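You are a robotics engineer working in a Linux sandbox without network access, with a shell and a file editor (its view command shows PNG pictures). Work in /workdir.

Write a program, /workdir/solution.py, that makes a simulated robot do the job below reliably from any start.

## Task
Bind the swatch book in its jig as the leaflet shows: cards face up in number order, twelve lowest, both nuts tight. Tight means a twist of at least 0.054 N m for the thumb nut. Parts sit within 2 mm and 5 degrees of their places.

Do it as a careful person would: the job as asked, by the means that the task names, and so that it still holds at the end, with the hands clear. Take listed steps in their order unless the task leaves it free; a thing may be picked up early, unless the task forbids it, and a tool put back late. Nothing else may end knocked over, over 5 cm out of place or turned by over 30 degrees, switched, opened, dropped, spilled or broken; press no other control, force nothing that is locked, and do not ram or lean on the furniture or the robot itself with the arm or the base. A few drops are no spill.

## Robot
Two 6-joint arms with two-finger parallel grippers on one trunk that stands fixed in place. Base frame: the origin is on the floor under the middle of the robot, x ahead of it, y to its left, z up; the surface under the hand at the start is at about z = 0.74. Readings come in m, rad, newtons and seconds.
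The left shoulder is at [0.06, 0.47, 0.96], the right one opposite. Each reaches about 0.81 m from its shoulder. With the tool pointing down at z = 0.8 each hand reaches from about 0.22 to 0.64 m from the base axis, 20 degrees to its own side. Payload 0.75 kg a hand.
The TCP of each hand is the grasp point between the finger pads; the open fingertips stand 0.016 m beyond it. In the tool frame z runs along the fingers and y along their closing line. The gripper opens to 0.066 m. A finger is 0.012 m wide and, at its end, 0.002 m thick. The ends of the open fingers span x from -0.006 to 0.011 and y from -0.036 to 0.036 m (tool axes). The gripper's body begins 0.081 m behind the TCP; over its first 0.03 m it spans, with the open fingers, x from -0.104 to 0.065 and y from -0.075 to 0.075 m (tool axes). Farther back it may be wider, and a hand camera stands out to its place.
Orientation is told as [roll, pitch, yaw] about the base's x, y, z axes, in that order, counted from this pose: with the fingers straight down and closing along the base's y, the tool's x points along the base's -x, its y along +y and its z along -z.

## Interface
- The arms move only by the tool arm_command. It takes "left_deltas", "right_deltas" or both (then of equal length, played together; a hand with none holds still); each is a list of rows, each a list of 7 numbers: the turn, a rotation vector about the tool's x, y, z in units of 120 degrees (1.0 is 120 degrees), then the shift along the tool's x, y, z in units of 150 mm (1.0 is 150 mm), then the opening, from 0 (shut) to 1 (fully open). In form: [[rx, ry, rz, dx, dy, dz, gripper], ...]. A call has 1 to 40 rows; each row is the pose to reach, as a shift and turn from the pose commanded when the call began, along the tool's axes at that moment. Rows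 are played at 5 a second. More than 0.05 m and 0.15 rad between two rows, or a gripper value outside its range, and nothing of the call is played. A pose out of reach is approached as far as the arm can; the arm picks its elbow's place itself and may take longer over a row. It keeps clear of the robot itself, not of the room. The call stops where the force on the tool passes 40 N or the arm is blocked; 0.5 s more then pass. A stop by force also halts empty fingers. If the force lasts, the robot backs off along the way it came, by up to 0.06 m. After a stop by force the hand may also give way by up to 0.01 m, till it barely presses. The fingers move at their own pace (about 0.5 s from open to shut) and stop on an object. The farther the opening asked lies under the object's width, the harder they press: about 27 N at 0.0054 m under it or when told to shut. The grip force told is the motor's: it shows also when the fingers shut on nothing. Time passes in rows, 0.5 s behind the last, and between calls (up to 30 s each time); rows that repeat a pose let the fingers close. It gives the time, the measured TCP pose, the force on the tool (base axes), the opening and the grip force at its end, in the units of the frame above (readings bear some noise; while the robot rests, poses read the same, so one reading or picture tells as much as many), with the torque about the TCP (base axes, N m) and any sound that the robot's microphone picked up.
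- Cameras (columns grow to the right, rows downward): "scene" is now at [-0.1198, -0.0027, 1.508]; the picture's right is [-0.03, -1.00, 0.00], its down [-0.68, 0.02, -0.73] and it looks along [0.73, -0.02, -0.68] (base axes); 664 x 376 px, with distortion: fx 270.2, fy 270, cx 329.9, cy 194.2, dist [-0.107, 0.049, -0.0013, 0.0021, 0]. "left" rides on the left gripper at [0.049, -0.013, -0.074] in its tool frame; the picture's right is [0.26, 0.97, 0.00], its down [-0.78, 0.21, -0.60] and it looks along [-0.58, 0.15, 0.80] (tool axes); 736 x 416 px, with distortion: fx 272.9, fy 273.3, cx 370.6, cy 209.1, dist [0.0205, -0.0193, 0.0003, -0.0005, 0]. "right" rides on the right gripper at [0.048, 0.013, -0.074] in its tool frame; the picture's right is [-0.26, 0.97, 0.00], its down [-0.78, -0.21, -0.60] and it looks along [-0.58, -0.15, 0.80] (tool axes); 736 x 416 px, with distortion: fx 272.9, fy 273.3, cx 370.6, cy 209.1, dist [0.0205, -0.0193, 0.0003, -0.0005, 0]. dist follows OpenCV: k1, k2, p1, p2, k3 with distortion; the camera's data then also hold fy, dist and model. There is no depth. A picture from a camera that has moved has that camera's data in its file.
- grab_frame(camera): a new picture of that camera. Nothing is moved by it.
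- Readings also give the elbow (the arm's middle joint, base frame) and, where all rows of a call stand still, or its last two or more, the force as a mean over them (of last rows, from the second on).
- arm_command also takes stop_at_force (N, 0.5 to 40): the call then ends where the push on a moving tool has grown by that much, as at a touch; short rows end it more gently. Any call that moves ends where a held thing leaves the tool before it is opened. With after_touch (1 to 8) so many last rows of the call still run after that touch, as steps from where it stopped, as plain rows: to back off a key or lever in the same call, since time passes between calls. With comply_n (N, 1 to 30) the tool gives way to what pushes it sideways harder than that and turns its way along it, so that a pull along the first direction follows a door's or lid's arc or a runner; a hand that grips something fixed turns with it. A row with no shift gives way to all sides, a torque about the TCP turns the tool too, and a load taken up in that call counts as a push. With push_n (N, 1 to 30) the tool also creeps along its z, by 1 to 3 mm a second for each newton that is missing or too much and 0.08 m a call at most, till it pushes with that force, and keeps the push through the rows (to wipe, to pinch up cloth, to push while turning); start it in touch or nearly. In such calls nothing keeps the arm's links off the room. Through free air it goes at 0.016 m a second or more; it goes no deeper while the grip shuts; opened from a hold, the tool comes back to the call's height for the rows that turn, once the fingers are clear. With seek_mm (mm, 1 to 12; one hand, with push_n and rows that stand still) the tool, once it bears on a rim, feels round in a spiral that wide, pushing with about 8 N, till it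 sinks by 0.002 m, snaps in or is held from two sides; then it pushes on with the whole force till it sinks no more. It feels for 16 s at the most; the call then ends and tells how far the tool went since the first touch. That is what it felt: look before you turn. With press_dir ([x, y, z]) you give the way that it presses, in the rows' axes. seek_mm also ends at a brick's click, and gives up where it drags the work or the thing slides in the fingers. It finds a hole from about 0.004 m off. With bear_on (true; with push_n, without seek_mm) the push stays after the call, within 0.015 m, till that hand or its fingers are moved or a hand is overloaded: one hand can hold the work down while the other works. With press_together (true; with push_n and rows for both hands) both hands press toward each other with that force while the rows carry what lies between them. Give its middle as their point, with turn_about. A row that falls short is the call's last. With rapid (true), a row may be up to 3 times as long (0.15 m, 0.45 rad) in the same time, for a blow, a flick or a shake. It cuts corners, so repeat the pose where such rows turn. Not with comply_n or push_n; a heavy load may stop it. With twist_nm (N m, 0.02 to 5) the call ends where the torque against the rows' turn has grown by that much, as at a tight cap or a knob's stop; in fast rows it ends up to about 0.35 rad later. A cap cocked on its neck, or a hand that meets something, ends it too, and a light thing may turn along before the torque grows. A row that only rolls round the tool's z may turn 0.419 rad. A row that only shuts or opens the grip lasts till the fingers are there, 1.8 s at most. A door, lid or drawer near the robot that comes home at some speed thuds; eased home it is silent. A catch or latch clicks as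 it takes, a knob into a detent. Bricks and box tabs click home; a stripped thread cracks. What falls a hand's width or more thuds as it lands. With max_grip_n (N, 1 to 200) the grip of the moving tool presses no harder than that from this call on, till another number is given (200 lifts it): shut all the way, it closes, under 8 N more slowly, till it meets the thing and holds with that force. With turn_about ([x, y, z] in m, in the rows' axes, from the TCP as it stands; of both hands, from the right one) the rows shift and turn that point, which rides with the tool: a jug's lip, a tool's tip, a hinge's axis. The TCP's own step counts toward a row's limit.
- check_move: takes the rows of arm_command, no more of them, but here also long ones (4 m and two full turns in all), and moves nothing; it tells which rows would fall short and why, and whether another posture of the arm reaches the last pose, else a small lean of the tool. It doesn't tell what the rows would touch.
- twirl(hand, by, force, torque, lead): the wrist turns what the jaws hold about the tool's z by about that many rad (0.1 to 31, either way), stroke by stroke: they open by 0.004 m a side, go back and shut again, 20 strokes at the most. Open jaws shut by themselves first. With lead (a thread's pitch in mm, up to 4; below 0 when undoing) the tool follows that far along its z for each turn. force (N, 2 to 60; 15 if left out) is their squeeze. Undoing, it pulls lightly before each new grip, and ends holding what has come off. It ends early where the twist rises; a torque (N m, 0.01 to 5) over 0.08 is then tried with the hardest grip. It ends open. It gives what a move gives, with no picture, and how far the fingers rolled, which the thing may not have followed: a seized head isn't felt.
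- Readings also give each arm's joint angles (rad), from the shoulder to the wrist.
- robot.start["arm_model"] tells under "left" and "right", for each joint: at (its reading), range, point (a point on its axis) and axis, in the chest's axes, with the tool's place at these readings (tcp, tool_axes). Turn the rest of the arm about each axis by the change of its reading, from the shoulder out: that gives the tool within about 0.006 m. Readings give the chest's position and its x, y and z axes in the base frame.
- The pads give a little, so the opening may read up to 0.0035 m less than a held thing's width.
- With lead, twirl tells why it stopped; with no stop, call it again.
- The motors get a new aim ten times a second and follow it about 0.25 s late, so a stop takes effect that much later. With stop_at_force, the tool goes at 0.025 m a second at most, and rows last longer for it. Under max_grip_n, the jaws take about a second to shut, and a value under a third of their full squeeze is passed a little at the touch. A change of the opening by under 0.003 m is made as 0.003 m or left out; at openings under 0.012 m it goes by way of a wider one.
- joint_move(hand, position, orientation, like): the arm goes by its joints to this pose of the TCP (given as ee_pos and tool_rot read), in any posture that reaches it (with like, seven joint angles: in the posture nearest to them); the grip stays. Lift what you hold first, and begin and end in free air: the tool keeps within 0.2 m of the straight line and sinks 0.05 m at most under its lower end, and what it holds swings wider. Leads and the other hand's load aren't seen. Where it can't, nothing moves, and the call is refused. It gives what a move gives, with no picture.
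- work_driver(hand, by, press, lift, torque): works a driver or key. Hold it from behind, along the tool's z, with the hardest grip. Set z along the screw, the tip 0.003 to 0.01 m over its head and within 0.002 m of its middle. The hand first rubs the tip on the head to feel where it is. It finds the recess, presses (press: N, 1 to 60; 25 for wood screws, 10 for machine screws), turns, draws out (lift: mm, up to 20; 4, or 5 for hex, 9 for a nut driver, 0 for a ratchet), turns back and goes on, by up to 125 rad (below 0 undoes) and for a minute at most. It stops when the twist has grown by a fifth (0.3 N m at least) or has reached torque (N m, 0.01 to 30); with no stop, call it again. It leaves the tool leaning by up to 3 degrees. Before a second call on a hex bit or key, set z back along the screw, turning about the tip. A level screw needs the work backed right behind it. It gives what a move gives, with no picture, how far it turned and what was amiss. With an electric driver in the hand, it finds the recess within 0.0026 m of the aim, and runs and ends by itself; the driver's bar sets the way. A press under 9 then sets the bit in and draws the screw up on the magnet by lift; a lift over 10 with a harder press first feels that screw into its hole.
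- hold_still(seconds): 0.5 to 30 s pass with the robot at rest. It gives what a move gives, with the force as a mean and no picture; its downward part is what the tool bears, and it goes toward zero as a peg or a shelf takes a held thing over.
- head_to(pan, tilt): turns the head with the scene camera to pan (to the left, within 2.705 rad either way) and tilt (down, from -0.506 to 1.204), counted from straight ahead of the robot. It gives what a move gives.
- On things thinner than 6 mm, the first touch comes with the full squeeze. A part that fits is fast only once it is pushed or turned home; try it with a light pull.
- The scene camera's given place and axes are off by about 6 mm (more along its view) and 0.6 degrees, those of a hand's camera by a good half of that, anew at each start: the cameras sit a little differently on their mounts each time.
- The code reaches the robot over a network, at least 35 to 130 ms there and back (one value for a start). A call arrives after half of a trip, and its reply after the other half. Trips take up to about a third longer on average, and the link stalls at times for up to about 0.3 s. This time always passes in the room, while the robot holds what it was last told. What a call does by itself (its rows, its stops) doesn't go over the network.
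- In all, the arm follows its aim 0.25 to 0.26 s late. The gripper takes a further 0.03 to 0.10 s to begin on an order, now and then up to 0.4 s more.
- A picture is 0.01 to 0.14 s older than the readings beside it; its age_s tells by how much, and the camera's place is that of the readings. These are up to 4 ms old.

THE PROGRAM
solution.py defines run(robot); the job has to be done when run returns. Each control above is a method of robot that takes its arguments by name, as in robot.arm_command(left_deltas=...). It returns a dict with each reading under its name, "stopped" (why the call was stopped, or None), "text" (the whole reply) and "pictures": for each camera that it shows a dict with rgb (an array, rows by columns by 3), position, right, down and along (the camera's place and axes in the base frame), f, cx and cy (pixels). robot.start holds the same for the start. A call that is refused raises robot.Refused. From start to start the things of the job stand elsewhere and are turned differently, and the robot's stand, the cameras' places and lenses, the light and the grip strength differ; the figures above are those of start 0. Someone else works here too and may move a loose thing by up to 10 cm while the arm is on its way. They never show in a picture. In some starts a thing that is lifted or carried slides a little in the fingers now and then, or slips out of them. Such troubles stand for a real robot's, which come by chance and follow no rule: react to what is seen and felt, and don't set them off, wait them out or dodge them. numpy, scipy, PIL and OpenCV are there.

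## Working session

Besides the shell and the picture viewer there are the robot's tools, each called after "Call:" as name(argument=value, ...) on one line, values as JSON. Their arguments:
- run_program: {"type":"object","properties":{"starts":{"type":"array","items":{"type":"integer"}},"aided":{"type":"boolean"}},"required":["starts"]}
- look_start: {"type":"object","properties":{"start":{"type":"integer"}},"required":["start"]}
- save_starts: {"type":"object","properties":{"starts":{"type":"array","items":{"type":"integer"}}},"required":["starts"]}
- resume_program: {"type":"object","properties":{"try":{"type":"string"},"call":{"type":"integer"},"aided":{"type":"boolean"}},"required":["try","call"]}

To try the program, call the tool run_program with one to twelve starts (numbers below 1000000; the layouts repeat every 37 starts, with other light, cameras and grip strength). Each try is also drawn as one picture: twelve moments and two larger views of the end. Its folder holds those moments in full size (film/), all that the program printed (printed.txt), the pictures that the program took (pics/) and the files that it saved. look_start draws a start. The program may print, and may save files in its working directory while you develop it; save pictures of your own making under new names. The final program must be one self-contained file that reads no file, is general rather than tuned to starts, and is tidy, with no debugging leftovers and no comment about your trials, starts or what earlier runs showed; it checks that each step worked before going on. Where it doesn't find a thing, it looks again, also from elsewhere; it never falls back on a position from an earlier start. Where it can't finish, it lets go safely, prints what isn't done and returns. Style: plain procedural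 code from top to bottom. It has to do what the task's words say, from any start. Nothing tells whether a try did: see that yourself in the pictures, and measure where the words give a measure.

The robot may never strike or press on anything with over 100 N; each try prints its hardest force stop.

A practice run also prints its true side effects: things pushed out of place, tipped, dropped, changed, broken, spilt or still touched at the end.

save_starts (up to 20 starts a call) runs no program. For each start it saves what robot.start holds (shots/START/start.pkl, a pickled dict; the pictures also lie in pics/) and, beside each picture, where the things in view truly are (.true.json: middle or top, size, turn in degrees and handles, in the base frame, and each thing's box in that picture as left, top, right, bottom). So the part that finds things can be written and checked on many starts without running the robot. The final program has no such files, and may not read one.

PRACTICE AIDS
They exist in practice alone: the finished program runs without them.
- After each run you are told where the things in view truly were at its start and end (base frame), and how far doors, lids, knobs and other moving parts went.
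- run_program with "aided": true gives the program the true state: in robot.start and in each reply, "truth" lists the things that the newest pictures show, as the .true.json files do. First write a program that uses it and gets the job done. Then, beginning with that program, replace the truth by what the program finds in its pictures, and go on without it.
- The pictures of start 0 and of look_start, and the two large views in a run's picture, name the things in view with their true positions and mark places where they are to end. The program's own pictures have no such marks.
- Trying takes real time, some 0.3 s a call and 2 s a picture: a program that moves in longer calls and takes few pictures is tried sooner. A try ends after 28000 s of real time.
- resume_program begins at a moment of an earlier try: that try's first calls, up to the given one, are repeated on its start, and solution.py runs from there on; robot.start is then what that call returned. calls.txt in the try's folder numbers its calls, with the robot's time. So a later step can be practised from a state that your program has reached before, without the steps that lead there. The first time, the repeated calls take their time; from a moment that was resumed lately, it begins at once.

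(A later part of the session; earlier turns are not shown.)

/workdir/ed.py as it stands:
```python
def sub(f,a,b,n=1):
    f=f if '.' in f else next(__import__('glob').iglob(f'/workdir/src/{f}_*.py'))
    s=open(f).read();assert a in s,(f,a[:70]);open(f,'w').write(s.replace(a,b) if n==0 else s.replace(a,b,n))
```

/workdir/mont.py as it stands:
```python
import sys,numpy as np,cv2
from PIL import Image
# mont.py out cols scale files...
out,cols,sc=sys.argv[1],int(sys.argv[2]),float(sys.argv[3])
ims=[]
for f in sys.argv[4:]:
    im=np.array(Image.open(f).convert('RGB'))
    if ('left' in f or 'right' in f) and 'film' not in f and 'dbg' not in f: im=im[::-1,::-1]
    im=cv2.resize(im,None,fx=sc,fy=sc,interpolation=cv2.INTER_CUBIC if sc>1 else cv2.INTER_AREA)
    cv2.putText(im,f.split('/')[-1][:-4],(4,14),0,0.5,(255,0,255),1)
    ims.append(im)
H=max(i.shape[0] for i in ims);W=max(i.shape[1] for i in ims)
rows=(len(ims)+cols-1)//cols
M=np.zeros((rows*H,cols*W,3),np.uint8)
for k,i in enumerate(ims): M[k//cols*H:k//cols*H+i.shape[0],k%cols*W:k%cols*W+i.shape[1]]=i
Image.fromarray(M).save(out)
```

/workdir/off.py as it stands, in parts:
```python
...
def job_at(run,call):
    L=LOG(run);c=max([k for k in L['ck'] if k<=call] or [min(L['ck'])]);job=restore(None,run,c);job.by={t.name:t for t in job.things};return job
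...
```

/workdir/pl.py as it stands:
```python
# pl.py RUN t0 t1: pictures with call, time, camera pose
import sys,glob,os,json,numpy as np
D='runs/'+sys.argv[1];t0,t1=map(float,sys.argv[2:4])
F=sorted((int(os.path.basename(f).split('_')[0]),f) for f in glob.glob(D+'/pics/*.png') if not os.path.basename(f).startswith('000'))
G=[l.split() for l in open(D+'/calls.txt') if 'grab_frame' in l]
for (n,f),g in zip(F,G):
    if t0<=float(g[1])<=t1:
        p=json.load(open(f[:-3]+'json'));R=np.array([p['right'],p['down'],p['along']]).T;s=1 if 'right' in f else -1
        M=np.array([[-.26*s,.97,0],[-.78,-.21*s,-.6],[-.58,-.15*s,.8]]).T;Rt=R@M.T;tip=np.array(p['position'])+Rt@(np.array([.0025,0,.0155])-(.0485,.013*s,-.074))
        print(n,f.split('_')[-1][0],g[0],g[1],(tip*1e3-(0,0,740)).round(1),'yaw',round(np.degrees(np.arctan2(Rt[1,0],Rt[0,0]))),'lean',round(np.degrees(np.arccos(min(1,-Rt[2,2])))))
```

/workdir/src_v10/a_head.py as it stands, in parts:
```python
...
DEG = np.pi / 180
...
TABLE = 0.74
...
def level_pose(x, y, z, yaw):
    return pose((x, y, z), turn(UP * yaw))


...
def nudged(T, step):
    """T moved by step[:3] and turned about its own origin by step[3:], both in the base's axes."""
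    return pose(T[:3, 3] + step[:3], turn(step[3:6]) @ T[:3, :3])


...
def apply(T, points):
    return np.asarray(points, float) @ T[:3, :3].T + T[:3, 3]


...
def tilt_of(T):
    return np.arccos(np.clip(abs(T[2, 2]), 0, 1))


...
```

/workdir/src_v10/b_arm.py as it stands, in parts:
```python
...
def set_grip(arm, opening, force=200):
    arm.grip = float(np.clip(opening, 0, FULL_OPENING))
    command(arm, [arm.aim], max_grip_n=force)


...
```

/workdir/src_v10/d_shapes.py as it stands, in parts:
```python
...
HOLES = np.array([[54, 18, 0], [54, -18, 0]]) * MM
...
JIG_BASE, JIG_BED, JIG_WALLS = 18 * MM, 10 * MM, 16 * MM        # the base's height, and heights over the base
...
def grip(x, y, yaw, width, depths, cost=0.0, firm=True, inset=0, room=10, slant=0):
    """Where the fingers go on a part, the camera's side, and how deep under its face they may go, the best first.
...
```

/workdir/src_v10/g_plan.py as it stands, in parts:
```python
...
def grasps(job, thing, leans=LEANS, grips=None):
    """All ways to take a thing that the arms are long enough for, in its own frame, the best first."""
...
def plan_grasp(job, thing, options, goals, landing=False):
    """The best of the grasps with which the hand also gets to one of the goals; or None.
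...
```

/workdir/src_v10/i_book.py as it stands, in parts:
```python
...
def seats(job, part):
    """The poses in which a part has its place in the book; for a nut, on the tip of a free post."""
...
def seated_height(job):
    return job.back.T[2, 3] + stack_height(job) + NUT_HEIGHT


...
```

View /workdir/runs/054_start320/film.png

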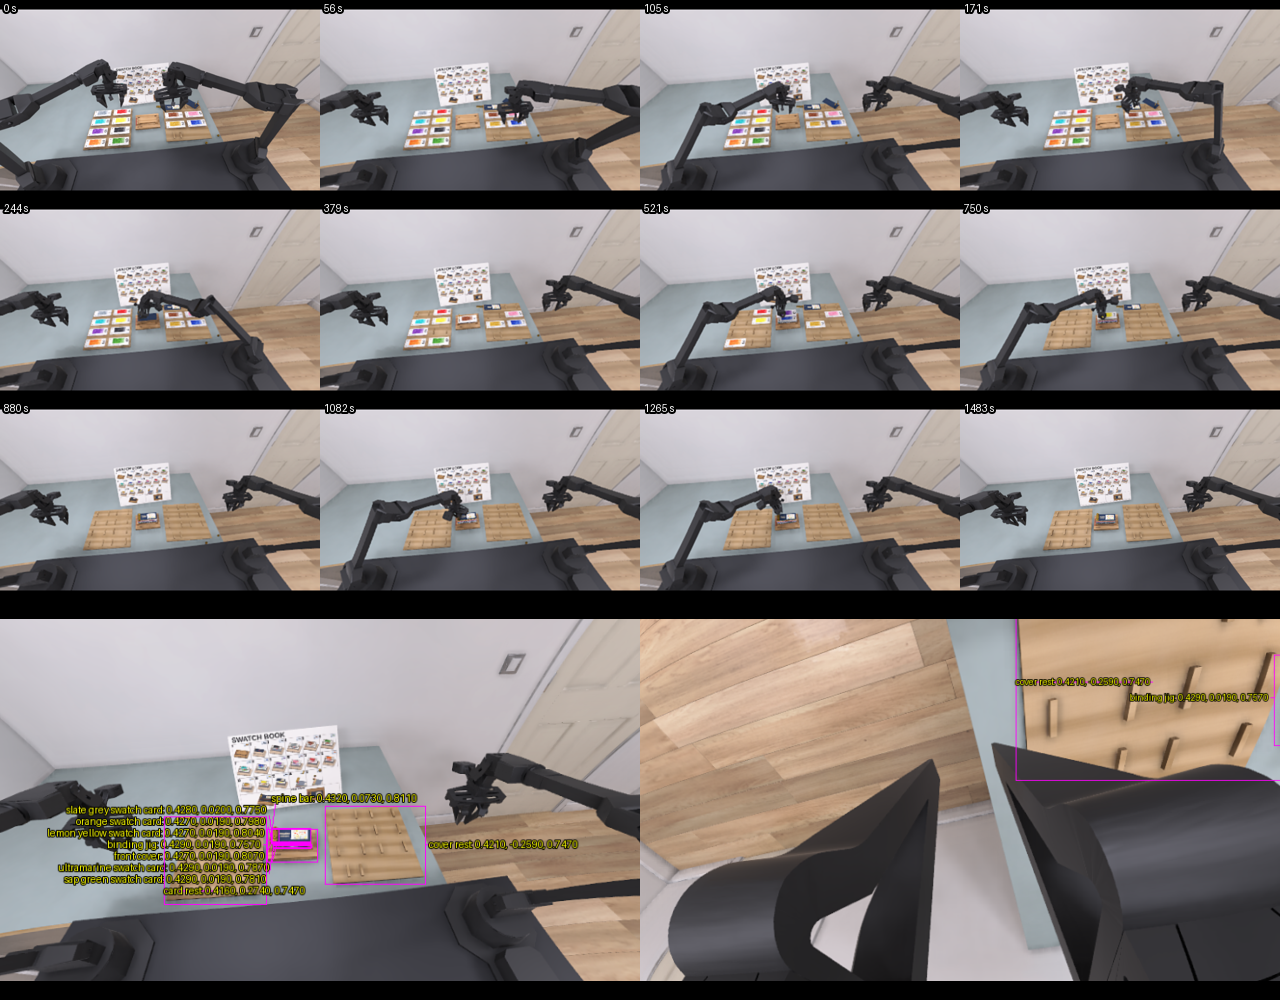

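```bash
cd /workdir; for s in 318 319 320 321 322 323; do echo == $s; python pl.py 054_start$s 0 9999 | tail -14 | awk '{printf "%s%s t%d ", $1,$2,$4; for(i=5;i<=NF;i++) printf "%s ", $i; print ""}' | sed 's/ lean / l/; s/yaw /y/' | tail -11; tail -1 runs/054_start$s/calls.txt; done; grep -n "BOOK_GRIPS" -B1 -A4 src/d_shapes.py; grep -n "POST_RADIUS *=\|POST_RADIUS," src/d_shapes.py | head -3; cat pv.py
```

```text
== 318
1340r t1919 [427. -38.7 80.2] y32 l3 
1357r t1934 [427.2 -40.5 83.1] y32 l3 
1372r t1948 [426.5 -38.8 80.6] y32 l3 
1385r t1959 [426.3 -39.3 80.5] y32 l3 
1398r t1969 [429.8 -39.3 78.6] y32 l4 
1413r t1991 [386. -74.8 166.2] y146 l3 
1415r t1998 [ 428.7 -115.5 165.9] y-54 l4 
1417r t2004 [390.3 -98.8 166.3] y-163 l3 
1419r t2008 [ 404.8 -111.9 168.3] y-98 l4 
1429r t2027 [414.4 -95.8 176.3] y-166 l3 
1431r t2031 [ 433.8 -111.7 175.6] y-101 l4 
1366 2035.7 s arm_command
== 319
1171l t1671 [389.6 23.2 78.2] y-76 l2 
1190l t1690 [389.8 24.3 74.9] y-75 l2 
1201l t1700 [389.6 24.4 74.3] y-75 l2 
1213l t1711 [389.8 26.7 78.2] y-75 l2 
1230l t1725 [390.6 30.3 77.1] y-74 l2 
1244r t1743 [337.6 -10.5 173.5] y163 l5 
1246r t1750 [390.7 -43. 173. ] y-38 l5 
1248r t1756 [349.2 -31.9 163.3] y-147 l4 
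1250r t1760 [366.3 -43.5 165.6] y-82 l4 
1261r t1784 [453.6 -33.5 155.2] y-157 l11 
1264r t1788 [474.1 -47.4 159.6] y-91 l13 
1200 1792.9 s arm_command
== 320
989l t1315 [447.5 58.3 113.6] y-68 l3 
1014l t1341 [446.4 60.7 79. ] y-67 l4 
1024l t1350 [446.6 63.3 82.2] y-67 l3 
1042l t1368 [445.8 60. 81.4] y-68 l4 
1056l t1383 [443.8 64.5 77.8] y-67 l3 
1069l t1398 [446.3 63. 79.3] y-68 l3 
1084l t1413 [448.5 62.1 83.5] y-67 l3 
1103l t1431 [446.2 63.4 76.5] y-68 l4 
1125l t1450 [448.6 62.5 77.1] y-67 l4 
1141l t1472 [441.9 51.6 161.7] y49 l8 
1144l t1479 [392.4 8.3 165. ] y-151 l8 
1083 1482.8 s arm_command
== 321
1123l t1537 [452.2 69.6 76.5] y-68 l4 
1143l t1556 [456.5 69.1 78.3] y-68 l4 
1158l t1572 [455.3 69.8 78.8] y-68 l4 
1172l t1583 [454.7 74.7 75.6] y-67 l4 
1190l t1605 [450.9 56.8 161.5] y48 l8 
1192l t1612 [400.6 12.5 163.8] y-153 l8 
1194l t1618 [425.8 40.7 174.1] y97 l7 
1196l t1622 [413.4 28.3 174.4] y162 l7 
1207l t1644 [503.7 52. 150.7] y102 l17 
1209l t1647 [491.8 41.1 155.9] y170 l18 
1212r t1653 [ 306.6 -302.2 219.7] y-145 l1 
1163 1675.2 s arm_command
== 322
1168l t1705 [442.6 64.7 79. ] y-68 l1 
1183l t1721 [443.3 65.4 78.8] y-68 l1 
1198l t1739 [441.6 69.3 74.4] y-68 l1 
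1213l t1756 [441.4 69.9 72.9] y-68 l1 
1226l t1768 [445.1 68.6 75.4] y-67 l1 
1242l t1791 [440.1 50.5 159.1] y49 l5 
1244l t1799 [390.9 10.2 159.2] y-152 l5 
1246l t1804 [415.9 40.5 158.4] y98 l5 
1248l t1808 [401. 29.2 159.6] y163 l5 
1260l t1830 [465.7 44.5 152.4] y102 l10 
1262l t1834 [452.4 31.2 153.1] y167 l11 
1196 1838.2 s arm_command
== 323
1157l t1601 [370.7 47.3 167. ] y-150 l2 
1159l t1607 [398.9 83.9 109.4] y92 l2 
1174l t1628 [414.7 88.3 165.9] y50 l2 
1176l t1635 [369.7 48. 169.1] y-150 l2 
1179l t1641 [397.9 84.6 110.1] y92 l2 
1195l t1662 [413.4 87.1 166.6] y50 l2 
1197l t1670 [369.1 48.4 169.1] y-150 l2 
1199l t1675 [391.6 84.1 166.8] y101 l2 
1201l t1679 [377.7 71.1 168.9] y165 l2 
1215l t1702 [427.9 80.9 175.6] y103 l2 
1217l t1706 [416.1 70. 172.7] y168 l2 
1155 1709.7 s arm_command
216-    force=200)
217:BOOK_GRIPS = [grip(25, 0, yaw, 56, (depth,), 42 - depth) for depth in (42, 34) for yaw in (0, 180)]     # by the front cover
218-JIG_ENDS = [[grip(69.5 * end, y, yaw, 5, (-11.5,), (y + slant) / 20, room=18, slant=slant * end)    # on the end walls
219-             for y in (0, 12, 22) for yaw in (90, 270) for slant in (0, 10, 20)] for end in (1, -1)]
220-JIG_PUSHES = [grip(0, 72, 90, 60, (10,), room=0)]   # both fingers in front of the jig
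221-SLOTS = np.array([150, 82]) * MM                # from card to card on a board
6:POST_HEIGHT, POST_RADIUS = 50 * MM, 2.5 * MM
52:    return np.vstack([cylinder_edges(post + UP * height, POST_RADIUS, height - stack, eye, 12) for post in posts])
# pv.py RUN cols scale a:b|n ...  pictures of a standalone run by file number; env CROP
import sys,glob,os,cv2,numpy as np
run=sys.argv[1];cols=int(sys.argv[2]);sc=float(sys.argv[3])
F={int(os.path.basename(f).split('_')[0]):f for f in glob.glob(f'runs/{run}/pics/*.png') if 'scene' not in f}
ks=[]
for a in sys.argv[4:]:
    if ':' in a: lo,hi=map(int,a.split(':'));ks+=[k for k in sorted(F) if lo<=k<=hi]
    else: ks.append(int(a))
ims=[]
for k in ks:
    im=cv2.imread(F[k])
    if os.environ.get('CROP'): a,b,c,d=map(int,os.environ['CROP'].split(','));im=im[b:d,a:c]
    im=cv2.resize(im,None,fx=sc,fy=sc,interpolation=cv2.INTER_CUBIC if sc>1 else cv2.INTER_AREA)
    cv2.putText(im,os.path.basename(F[k])[:-4],(4,im.shape[0]-6),0,.5,(255,0,255),1);ims.append(im)
H,W=ims[0].shape[:2];M=np.zeros(((len(ims)+cols-1)//cols*H,cols*W,3),np.uint8)
for k,i in enumerate(ims): M[k//cols*H:k//cols*H+H,k%cols*W:k%cols*W+W]=i
cv2.imwrite('pics/m.png',M)
```

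```bash
cd /workdir; i=0; for p in "318 1413 1415" "319 1244 1246" "320 1141 1144" "321 1190 1192" "322 1242 1244" "323 1195 1197"; do set -- $p; CROP=250,20,490,200 python pv.py 054_start$1 2 1.6 $2 $3; cp pics/m.png pics/dbg_$1.png; done; python mont.py pics/m.png 2 1 pics/dbg_318.png pics/dbg_319.png pics/dbg_320.png pics/dbg_321.png pics/dbg_322.png pics/dbg_323.png; python pl.py 054_start323 1540 1700 | cut -c1-70
```

```text
1136 l 1074 1559.9 [419.   92.5 172.3] yaw 51 lean 2
1138 l 1076 1567.2 [371.9  49.4 171.8] yaw -150 lean 2
1140 l 1078 1573.5 [400.3  85.6 107.9] yaw 91 lean 2
1155 l 1093 1593.5 [416.3  87.9 163.4] yaw 50 lean 2
1157 l 1095 1601.0 [370.7  47.3 167. ] yaw -150 lean 2
1159 l 1097 1607.1 [398.9  83.9 109.4] yaw 92 lean 2
1174 l 1112 1628.0 [414.7  88.3 165.9] yaw 50 lean 2
1176 l 1114 1635.5 [369.7  48.  169.1] yaw -150 lean 2
1179 l 1116 1641.6 [397.9  84.6 110.1] yaw 92 lean 2
1195 l 1132 1662.7 [413.4  87.1 166.6] yaw 50 lean 2
1197 l 1134 1670.0 [369.1  48.4 169.1] yaw -150 lean 2
1199 l 1136 1675.6 [391.6  84.1 166.8] yaw 101 lean 2
1201 l 1138 1679.5 [377.7  71.1 168.9] yaw 165 lean 2
```

View /workdir/pics/m.png

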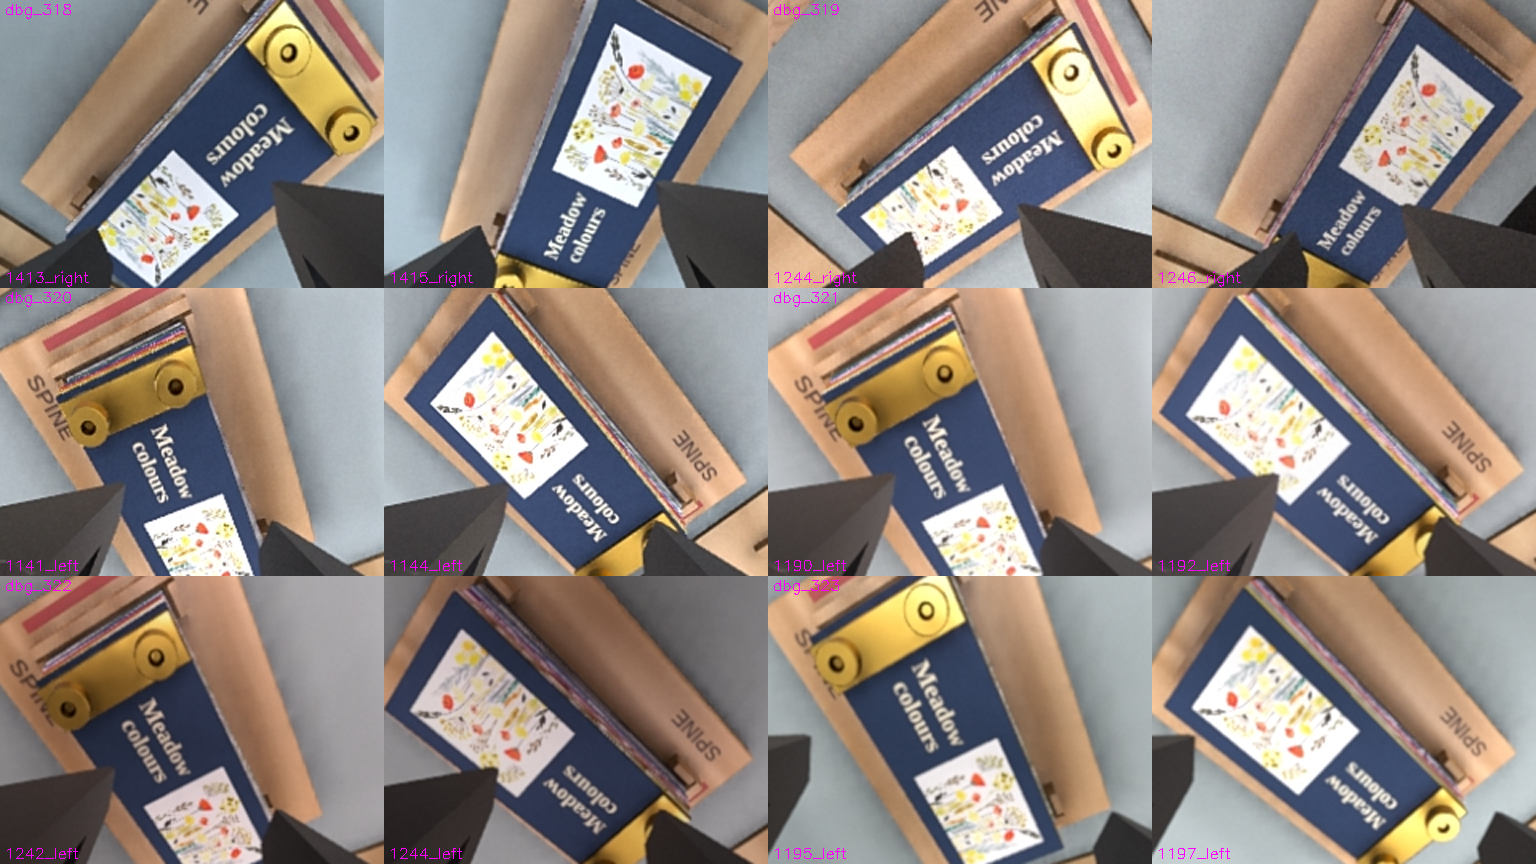

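```bash
cd /workdir; for s in 318 320 322; do echo == $s; python pl.py 054_start$s 0 9999 | awk '{gsub(/[][]/,""); if ($7>150 && $7<185 && $4>700) printf "%s%s@%d y%d; ", $1,$2,$4,$9; else if ($7>100 && $7<116 && $4>700) printf "(%s z%d) ", $1,$7}'; echo; done; grep -n "^FRONT\|^CARD" -A4 src/d_shapes.py; grep -n "^def grip" -A10 src/d_shapes.py; grep -n "force=" src/d_shapes.py
```

```text
== 318
(502 z100) (534 z108) (564 z109) (593 z104) (607 z104) (628 z105) (663 z104) (689 z109) 703r@1002 y147; 705r@1010 y-53; (707 z105) 721r@1035 y147; 723r@1043 y-53; (725 z106) 740r@1070 y147; 742r@1077 y-54; (744 z109) 761r@1105 y147; 763r@1113 y-53; (781 z100) (794 z110) 814r@1185 y147; 816r@1192 y-54; (831 z110) 950r@1346 y148; 952r@1354 y-53; 966r@1375 y-163; 968r@1379 y-98; 970r@1385 y148; 972r@1392 y-53; 997r@1438 y-163; 999r@1442 y-98; 1001r@1448 y147; 1003r@1455 y-53; 1026r@1494 y-163; 1028r@1498 y-98; 1030r@1504 y147; 1032r@1512 y-53; 1054r@1550 y-163; 1056r@1554 y-98; 1058r@1560 y147; 1060r@1567 y-53; (1147 z105) 1182r@1753 y147; 1184r@1760 y-53; (1198 z104) 1413r@1991 y146; 1415r@1998 y-54; 1417r@2004 y-163; 1419r@2008 y-98; 1429r@2027 y-166; 1431r@2031 y-101; 
== 320
(522 z107) (552 z106) (578 z114) (605 z108) 619l@833 y49; 621l@840 y-151; (623 z109) 638l@868 y48; 640l@875 y-152; (655 z103) (665 z115) (677 z103) (712 z100) 739l@999 y48; 741l@1007 y-152; (756 z108) 902l@1178 y49; 904l@1185 y-151; (920 z103) (931 z113) (948 z101) 973l@1287 y49; 975l@1294 y-152; (989 z113) 1141l@1472 y49; 1144l@1479 y-151; 
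== 322
(488 z103) (513 z103) (541 z102) (601 z104) (623 z109) 657l@945 y98; 659l@949 y163; 669r@967 y-176; 671r@970 y-125; (683 z102) 701l@1024 y48; 703l@1031 y-153; (705 z106) 723l@1062 y48; 725l@1070 y-152; (728 z106) 742l@1098 y48; 744l@1105 y-152; (746 z107) 767l@1138 y49; 769l@1146 y-152; (793 z115) (805 z103) 823l@1242 y48; 825l@1250 y-152; (827 z113) 848l@1285 y48; 850l@1292 y-152; (864 z111) 994l@1467 y48; 997l@1475 y-152; (1008 z104) (1018 z111) (1027 z100) 1084l@1599 y48; 1086l@1606 y-152; (1100 z111) 1242l@1791 y49; 1244l@1799 y-152; 1246l@1804 y98; 1248l@1808 y163; 1260l@1830 y102; 1262l@1834 y167; 
158:CARD = Record(
159-    pattern=card_pattern, found_in=["white"], radius=80 * MM, grid=4 * MM, yaws=ALL_ROUND, channels=["white"],
160-    edges=lambda eye: [np.vstack([box_edges(*PLATE), flipped(hole_edges(HOLES)),
161-                                  flipped(box_edges(*SWATCH, spacing=5 * MM))])],
162-    stuff=lambda view, T: 1.0, tops=[(0, PLATE)], box=PLATE, thick=THICK, marks=HOLES, turns=turns(0),
--
164:FRONT = Record(
165-    pattern=lambda x, y: (1.0 * inside(x, y, PLATE) - inside(x, y, COVER_PICTURE), inside(x, y, PLATE, 7 * MM)),
166-    found_in=["only navy", "navy"], radius=80 * MM, grid=4 * MM, yaws=ALL_ROUND, channels=["navy", "white"],
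167-    edges=lambda eye: [box_edges(*PLATE, eye=eye, depth=THICK), box_edges(*COVER_PICTURE)],
168-    stuff=lambda view, T: navy_share(view, T, rectangle(32, 0, 56, 50)), tops=[(0, PLATE)], box=PLATE,
136:def grip(x, y, yaw, width, depths, cost=0.0, firm=True, inset=0, room=10, slant=0):
137-    """Where the fingers go on a part, the camera's side, and how deep under its face they may go, the best first.
138-
139-    Only a firm grip serves to put the part into the book.  The tips go on by the inset; room is how much wider they open.
140-    The hand slants toward the part's x.
141-    """
142-    return Record(at=np.array([x, y, 0.0]) * MM, yaw=yaw * DEG, width=width * MM, depths=np.array(depths) * MM, cost=cost,
143-                  firm=firm, inset=inset * MM, opening=min((width + room) * MM, FULL_OPENING),
144-                  slant=turn((0, slant * DEG, 0)))
145-
146-
163:    grips=PLATE_GRIPS, force=10)
169:    thick=THICK, marks=HOLES, turns=turns(0), grips=PLATE_GRIPS, force=10)
179:    + [grip(x, 0, yaw, 56, (6, 4.5, 3), 5 - x / 20, False) for x in (20, 5, -10, -25) for yaw in (0, 180)], force=20)
187:    + [grip(0, 0, yaw, 56, (5, 4, 2.5), 1.5, False) for yaw in (0, 180)], force=20)
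197:    grips=[grip(0, 0, yaw, 14, (7.5, 6, 4.5), room=14) for yaw in range(0, 360, 20)], force=15)
207:    + [grip(0, 0, yaw, 10, (10,), 3) for yaw in (90, 270)], force=15)
216:    force=200)
232:        grips=[grip(x, y, yaw, 8, (-2,), abs(x) / 30, room=18) for x, y in rails for yaw in (90, 270)], force=200)
```

```bash
cd /workdir; CROP=270,15,480,165 python pv.py 054_start320 5 1.5 621 640 741 904 1144; cp pics/m.png pics/dbg_a.png; CROP=270,15,480,165 python pv.py 054_start322 5 1.5 703 769 852 850 997 1244 2>/dev/null || CROP=270,15,480,165 python pv.py 054_start322 5 1.5 703 769 850 997 1244; cp pics/m.png pics/dbg_b.png; python - <<'EOF'
import cv2,numpy as np,glob
rows=[]
for run,ks,(a,b,c,d) in (('054_start320',(621,640,741,904,1144),(315,15,465,175)),('054_start322',(703,769,850,997,1244),(300,15,470,175)),('054_start318',(703,761,814,1058,1413),(280,20,440,180))):
    r=[]
    for k in ks:
        im=cv2.imread(glob.glob(f'runs/{run}/pics/{k}_*.png')[0])
        ang=-48 if run[-2:]!='18' else 47
        M=cv2.getRotationMatrix2D(((a+c)/2+(10 if ang<0 else -15),(b+d)/2-8),-ang,1);M[:,2]+=np.array([110,35])-((a+c)/2+(10 if ang<0 else -15),(b+d)/2-8);M=np.diag([2.3,4.5])@M
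        o=cv2.warpAffine(im,M,(506,300),flags=cv2.INTER_CUBIC);cv2.putText(o,f'{run[-3:]} {k}',(4,290),0,.5,(255,0,255),1);r.append(o)
    rows.append(np.vstack(r))
cv2.imwrite('pics/m.png',np.hstack(rows))
EOF
```

```text
(no output)
```

View /workdir/pics/m.png

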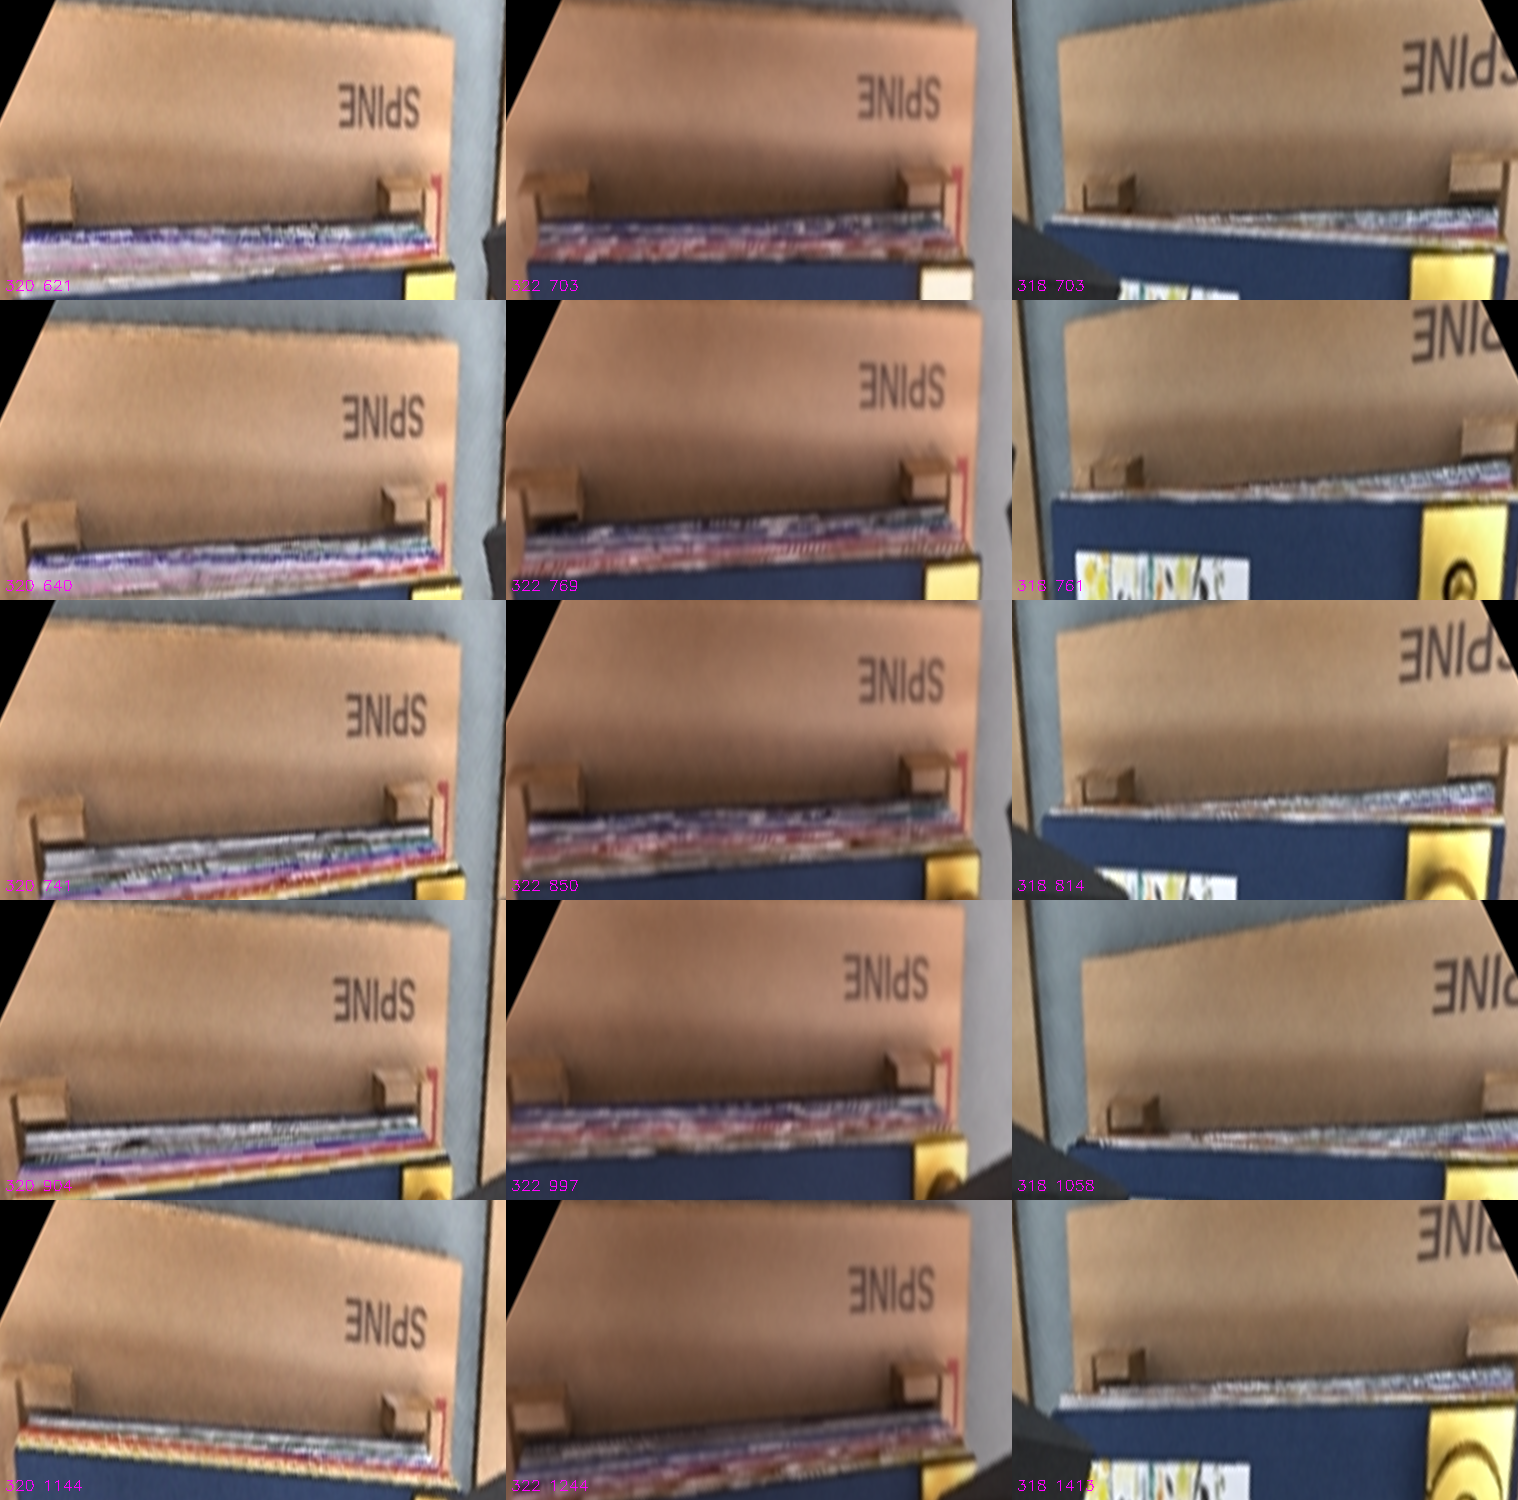

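```bash
cd /workdir; cat > e43.py <<'EOF'
from ed import sub
sub('d','BOOK_GRIPS = [grip(25, 0,','BOOK_GRIPS = [grip(12, 0,')
sub('i','''     # the height of the front cover's face
''','''     # the height of the front cover's face
BOOK_SQUEEZE = 18                                       # N, shared by the sheets
''')
sub('i','''    arm, hand = grasp.arm, (seat if lifted else nudged(cover.T, step)) @ grasp.hand
''','''    arm, hand = grasp.arm, (seat if lifted else nudged(cover.T, step)) @ grasp.hand
    set_grip(arm, 0, BOOK_SQUEEZE)
''')
sub('i','''After the bar it is squeezed flush; then and after both nuts, centred."""''','''After the bar and after the last nut it is squeezed flush and centred."""''')
sub('i','''        may_rest = (count or last is not job.bar) and (centred or count > 2 or last not in (job.bar, job.nuts[1]))
''','''        may_rest = last not in (job.bar, job.nuts[1]) or count > (0 if centred else 2)
''')
EOF
python e43.py; sh build.sh; awk 'length>124' src/*.py
cat > t67.py <<'EOF'
from off import *
job=job_at('051_start312',9999)
for b in job.boards: b.T=None
job.leaflet.T=None
for x,y in itertools.product((.38,.435,.46),(-.1,-.04,.01,.06,.11)):
    job.jig.T=level_pose(x,y,TABLE+JIG_BASE,90*DEG)
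    for p in job.parts: p.placed=False
    for p in job.parts[:-2]: p.T=seats(job,p)[0];p.placed=True
    for k,n in enumerate(job.nuts): n.T=level_pose(*apply(job.back.T,HOLES[k])[:2],seated_height(job),0);n.placed=True
    out=[]
    for gx in (25,12):
        g=plan_grasp(job,job.front,grasps(job,job.front,grips=[grip(gx,0,yaw,56,(d,),42-d) for d in (42,34) for yaw in (0,180)]),[job.front.T])
        out.append(g and (g.arm.side,round(g.depth*1e3),round(tilt_of(g.hand)/DEG),round(g.opening*1e3),round(float(g.total),1)))
    print(x,y,out)
EOF
timeout 200 python t67.py; sed -n '/^def shift_book/,$p' src/i_book.py
```

```text
0.38 -0.1 [('right', 42, 0, 66, 0.1), ('right', 42, 0, 66, 0.1)]
0.38 -0.04 [('right', 42, 0, 66, 0.1), ('right', 42, 0, 66, 0.1)]
0.38 0.01 [('left', 42, 0, 66, 0.1), ('left', 42, 0, 66, 0.1)]
0.38 0.06 [('left', 42, 0, 66, 0.1), ('left', 42, 0, 66, 0.1)]
0.38 0.11 [('left', 42, 0, 66, 0.1), ('left', 42, 0, 66, 0.1)]
0.435 -0.1 [('right', 42, 0, 66, 0.1), ('right', 42, 0, 66, 0.1)]
0.435 -0.04 [('right', 42, 15, 66, 0.6), ('right', 42, 10, 66, 0.3)]
0.435 0.01 [('left', 42, 10, 66, 0.3), ('left', 42, 10, 66, 0.3)]
0.435 0.06 [('left', 42, 0, 66, 0.1), ('left', 42, 0, 66, 0.1)]
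0.435 0.11 [('left', 42, 0, 66, 0.1), ('left', 42, 0, 66, 0.1)]
0.46 -0.1 [('right', 42, 5, 66, 0.2), ('right', 42, 0, 66, 0.1)]
0.46 -0.04 [('right', 42, 20, 66, 1.0), ('right', 42, 15, 66, 0.6)]
0.46 0.01 [('left', 42, 15, 66, 0.6), ('left', 42, 15, 66, 0.9)]
0.46 0.06 [('left', 42, 0, 66, 0.1), ('left', 42, 5, 66, 0.2)]
0.46 0.11 [('left', 42, 0, 66, 0.2), ('left', 42, 0, 66, 0.1)]
def shift_book(job, step):
    """Squeeze the sheets flush and nudge the book by a step.  If it is out of the pocket, it is lifted over the walls."""
    cover, lifted = job.front, is_out(job, step)
    seat = nudged(cover.T, step)
    grasp = plan_grasp(job, cover, grasps(job, cover, grips=BOOK_GRIPS), [seat])
    if not grasp:
        raise Trouble("there is no way to take the book")
    take_hold(job, cover, grasp)
    arm, hand = grasp.arm, (seat if lifted else nudged(cover.T, step)) @ grasp.hand
    set_grip(arm, 0, BOOK_SQUEEZE)
    if lifted:
        rise = np.clip(off_by(hand, arm.T), 10 * MM, 40 * MM)
        move(arm, shifted(arm.T, z=rise), shifted(hand, z=rise), step=6 * MM)
    settle(arm, shifted(hand, z=8 * MM * lifted), 0.5 * MM, tries=5)
    if lifted:
        lower(arm, hand, 1.2 * MM)
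    move_along(book_of(job)[1:], cover.T, hand @ inv(grasp.hand))
    cover.T = level_pose(*cover.T[:2, 3], COVER_SEAT, yaw_of(cover.T))
    let_go(arm, grasp.rise + 10 * MM)


def square_book(job, last=None):
    """See that the book lies on the jig's bed.  After the bar and after the last nut it is squeezed flush and centred."""
    for count in range(6):
        step = step_to_seat(job)
        centred = off_by(nudged(job.front.T, step), job.front.T, [np.zeros(3), HOLES.mean(0)]) < 1.25 * MM
        may_rest = last not in (job.bar, job.nuts[1]) or count > (0 if centred else 2)
        if may_rest and not is_out(job, step):
            return
        shift_book(job, step)
    raise Trouble("the book does not go down into the jig")
```

```bash
cd /workdir; cp book.py solution.py; cp book.py final_v5.py; cp -r src src_v11; diff final_v4.py solution.py | grep -c '^[<>]'
```

```text
8
```

Call:
run_program(starts=[324,325])

```text
start 324: the program ran to its end; ended at 1771 s after 1297 calls; force stops 0; side effects: none; picture: runs/055_start324/film.png
truly, at the start (base frame, m): binding jig middle [0.435, 0.01, 0.757], turned -90.0 degrees; back cover middle [0.596, -0.391, 0.776], turned 166.0 degrees; lemon yellow swatch card middle [0.468, 0.226, 0.755], turned -82.0 degrees; ochre swatch card middle [0.383, -0.174, 0.755], turned -89.0 degrees; orange swatch card middle [0.283, 0.35, 0.755], turned -82.0 degrees; scarlet swatch card middle [0.549, 0.238, 0.755], turned -82.0 degrees; rose swatch card middle [0.466, -0.324, 0.755], turned -89.0 degrees; violet swatch card middle [0.364, 0.362, 0.755], turned -82.0 degrees; ultramarine swatch card middle [0.384, -0.324, 0.755], turned -89.0 degrees; turquoise swatch card middle [0.446,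 0.374, 0.755], turned -82.0 degrees; sap green swatch card middle [0.305, 0.201, 0.755], turned -82.0 degrees; burnt sienna swatch card middle [0.465, -0.174, 0.755], turned -89.0 degrees; slate grey swatch card middle [0.527, 0.386, 0.755], turned -82.0 degrees; lamp black swatch card middle [0.386, 0.214, 0.755], turned -82.0 degrees; front cover middle [0.547, -0.173, 0.755], turned -89.0 degrees; spine bar middle [0.297, 0.035, 0.742], turned -106.0 degrees
truly, at the end (base frame, m): binding jig middle [0.433, 0.015, 0.757], turned -89.0 degrees; back cover middle [0.434, 0.016, 0.795], turned -89.0 degrees; lemon yellow swatch card middle [0.433, 0.016, 0.804], turned -90.0 degrees; ochre swatch card middle [0.433, 0.016, 0.801], turned -90.0 degrees; orange swatch card middle [0.433, 0.016, 0.798], turned -89.0 degrees; rose swatch card middle [0.434, 0.015, 0.793], turned -89.0 degrees; ultramarine swatch card middle [0.434, 0.015, 0.787], turned -89.0 degrees; sap green swatch card middle [0.434, 0.016, 0.781], turned -89.0 degrees; burnt sienna swatch card middle [0.434, 0.016, 0.778], turned -89.0 degrees; slate grey swatch card middle [0.434, 0.016, 0.775], turned -89.0 degrees; lamp black swatch card middle [0.434, 0.016, 0.772], turned -89.0 degrees; front cover middle [0.433, 0.016, 0.807], turned -90.0 degrees; spine bar middle [0.433, 0.069, 0.811], turned -88.0 degrees; thumb nut middle [0.415, 0.069, 0.819], turned -82.0 degrees; thumb nut middle [0.451, 0.07, 0.819], turned -27.0 degrees; card rest middle [0.416, 0.294, 0.747], turned -82.0 degrees
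the card 7 does not lie in its place; trying again
stopped in row 7 (left hand): the held thing left the tool; trying again
The swatch book is bound.

start 325: the program ran to its end; ended at 1962 s after 1297 calls; force stops 0; side effects: none; picture: runs/055_start325/film.png
truly, at the start (base frame, m): binding jig middle [0.535, -0.04, 0.757], turned -90.0 degrees; back cover middle [0.69, -0.458, 0.772], turned -144.0 degrees; lemon yellow swatch card middle [0.545, 0.161, 0.755], turned -93.0 degrees; ochre swatch card middle [0.479, -0.24, 0.755], turned -90.0 degrees; orange swatch card middle [0.388, 0.319, 0.755], turned -93.0 degrees; scarlet swatch card middle [0.627, 0.157, 0.755], turned -93.0 degrees; rose swatch card middle [0.561, -0.39, 0.755], turned -90.0 degrees; violet swatch card middle [0.47, 0.315, 0.755], turned -93.0 degrees; ultramarine swatch card middle [0.479, -0.39, 0.755], turned -90.0 degrees; turquoise swatch card middle [0.552, 0.311, 0.755], turned -93.0 degrees; sap green swatch card middle [0.381, 0.17, 0.755], turned -93.0 degrees; burnt sienna swatch card middle [0.561, -0.24, 0.755], turned -90.0 degrees; slate grey swatch card middle [0.634, 0.307, 0.755], turned -93.0 degrees; lamp black swatch card middle [0.463, 0.165, 0.755], turned -93.0 degrees; front cover middle [0.643, -0.24, 0.755], turned -90.0 degrees; spine bar middle [0.391, -0.196, 0.748], turned -80.0 degrees
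truly, at the end (base frame, m): binding jig middle [0.533, -0.034, 0.757], turned -90.0 degrees; back cover middle [0.533, -0.035, 0.795], turned -89.0 degrees; lemon yellow swatch card middle [0.532, -0.034, 0.804], turned -90.0 degrees; ochre swatch card middle [0.533, -0.034, 0.801], turned -89.0 degrees; orange swatch card middle [0.531, -0.035, 0.798], turned -91.0 degrees; scarlet swatch card middle [0.532, -0.035, 0.795], turned -91.0 degrees; rose swatch card middle [0.532, -0.034, 0.793], turned -90.0 degrees; violet swatch card middle [0.534, -0.034, 0.79], turned -89.0 degrees; ultramarine swatch card middle [0.534, -0.034, 0.787], turned -88.0 degrees; turquoise swatch card middle [0.534, -0.034, 0.784], turned -88.0 degrees; sap green swatch card middle [0.534, -0.034, 0.781], turned -88.0 degrees; burnt sienna swatch card middle [0.533, -0.034, 0.778], turned -89.0 degrees; slate grey swatch card middle [0.533, -0.034, 0.775], turned -89.0 degrees; lamp black swatch card middle [0.533, -0.034, 0.772], turned -89.0 degrees; front cover middle [0.533, -0.034, 0.807], turned -90.0 degrees; spine bar middle [0.532, 0.02, 0.811], turned 90.0 degrees
the hand does not show the card 12 as it should; trying again
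stopped in row 1 (left hand): the held thing left the tool; trying again
the hand does not show the card 8 as it should; trying again
stopped in row 1 (left hand): the held thing left the tool; trying again
there is no way to take the card 4; trying again
there is no way to take the card 4; trying again
The swatch book is bound.
```

```bash
cd /workdir; cmp solution.py final_v5.py && echo same; ls -l --time-style=full-iso runs/055_start32*/printed.txt; python pl.py 055_start325 1750 9999 | cut -c1-70; python pl.py 055_start324 1650 9999 | cut -c1-70
```

```text
same
-rw-r--r-- 1 agent agent 150 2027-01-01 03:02:19.186229679 +0000 runs/055_start324/printed.txt
-rw-r--r-- 1 agent agent 393 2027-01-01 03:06:39.114159631 +0000 runs/055_start325/printed.txt
1238 l 1175 1761.1 [399.9  19.2  77. ] yaw -74 lean 2
1252 l 1189 1775.2 [398.6  18.7  77.1] yaw -74 lean 2
1270 r 1206 1796.0 [346.1 -26.5 180.1] yaw 150 lean 5
1272 r 1208 1803.5 [395.7 -59.1 179.4] yaw -50 lean 5
1274 r 1210 1806.8 [378.1 -25.3 110.5] yaw -96 lean 5
1292 r 1228 1832.6 [349.6 -25.7 171.3] yaw 150 lean 5
1294 r 1230 1839.9 [395.3 -60.1 169.9] yaw -50 lean 5
1296 r 1232 1842.9 [378.6 -26.5 112.5] yaw -95 lean 5
1309 r 1245 1865.5 [348.1 -28.8 167.2] yaw 150 lean 6
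1311 r 1247 1872.9 [395.1 -61.7 168.8] yaw -50 lean 5
1313 r 1249 1878.4 [357.6 -51.1 169.8] yaw -160 lean 5
1315 r 1251 1882.2 [372.3 -61.7 171.8] yaw -96 lean 5
1327 r 1262 1907.1 [491.  -60.5 154.9] yaw -173 lean 13
1329 r 1264 1910.9 [506.3 -74.  158.4] yaw -107 lean 14
1332 l 1267 1917.9 [292.6 279.3 222.3] yaw 139 lean 2
1347 r 1282 1940.4 [ 297.2 -341.4  219.6] yaw -158 lean 6
1282 l 1219 1651.3 [451.   65.   74.5] yaw -68 lean 4
1304 l 1241 1671.3 [451.9  64.   72.5] yaw -69 lean 4
1319 l 1256 1691.5 [448.2  47.4 161.1] yaw 48 lean 8
1322 l 1258 1698.8 [397.    7.1 160.6] yaw -152 lean 8
1324 l 1260 1704.9 [431.5  19.  107.1] yaw 86 lean 10
1341 l 1277 1727.6 [443.7  46.4 160.5] yaw 48 lean 10
1343 l 1279 1734.8 [397.3   8.8 160.3] yaw -152 lean 10
1345 l 1281 1740.9 [430.6  20.8 104.6] yaw 88 lean 10
1358 l 1294 1760.2 [442.8  49.5 157.4] yaw 49 lean 9
1360 l 1296 1767.5 [396.7   8.9 161.1] yaw -152 lean 10
```

```bash
cd /workdir; CROP=250,10,490,200 python pv.py 055_start325 3 2 1309 1311 1329; for r in 051_start316 051_start317 054_start318 054_start319 054_start32{0,1,2,3} 055_start32{4,5}; do echo "$r slips=$(grep -c 'left the tool' runs/$r/printed.txt) retries=$(grep -c 'trying again' runs/$r/printed.txt) $(tail -1 runs/$r/printed.txt)"; done; grep -n -i "open(\|pickle\|debug\|trial\|TODO\|start [0-9]\|truth" solution.py; grep -c "print(" solution.py; python -c "import solution; print(callable(solution.run))"
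```

```text
051_start316 slips=0 retries=1 The swatch book is bound.
051_start317 slips=0 retries=0 The swatch book is bound.
054_start318 slips=0 retries=6 The swatch book is bound.
054_start319 slips=1 retries=3 The swatch book is bound.
054_start320 slips=0 retries=0 The swatch book is bound.
054_start321 slips=0 retries=0 The swatch book is bound.
054_start322 slips=1 retries=2 The swatch book is bound.
054_start323 slips=1 retries=1 The swatch book is bound.
055_start324 slips=1 retries=2 The swatch book is bound.
055_start325 slips=2 retries=6 The swatch book is bound.
15
True
```

View /workdir/pics/m.png

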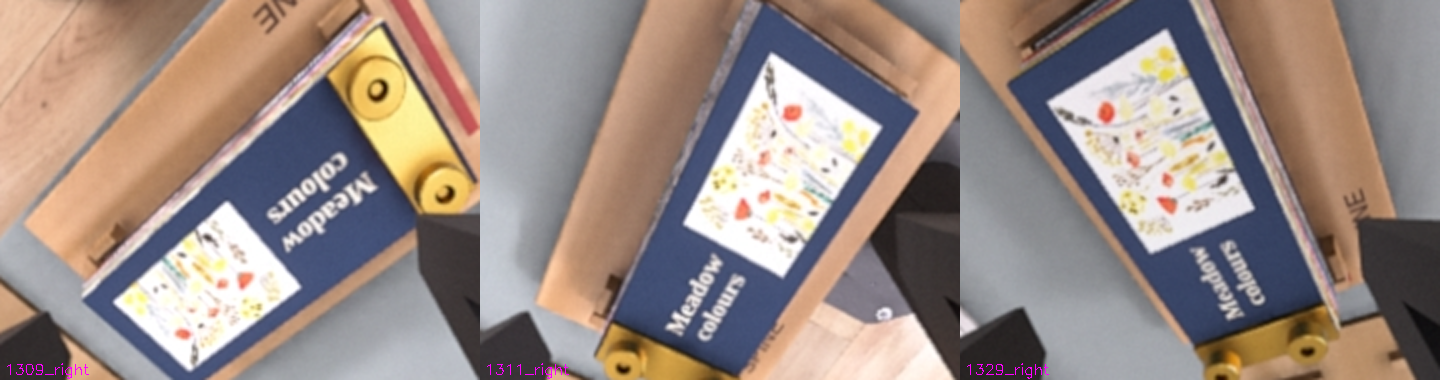

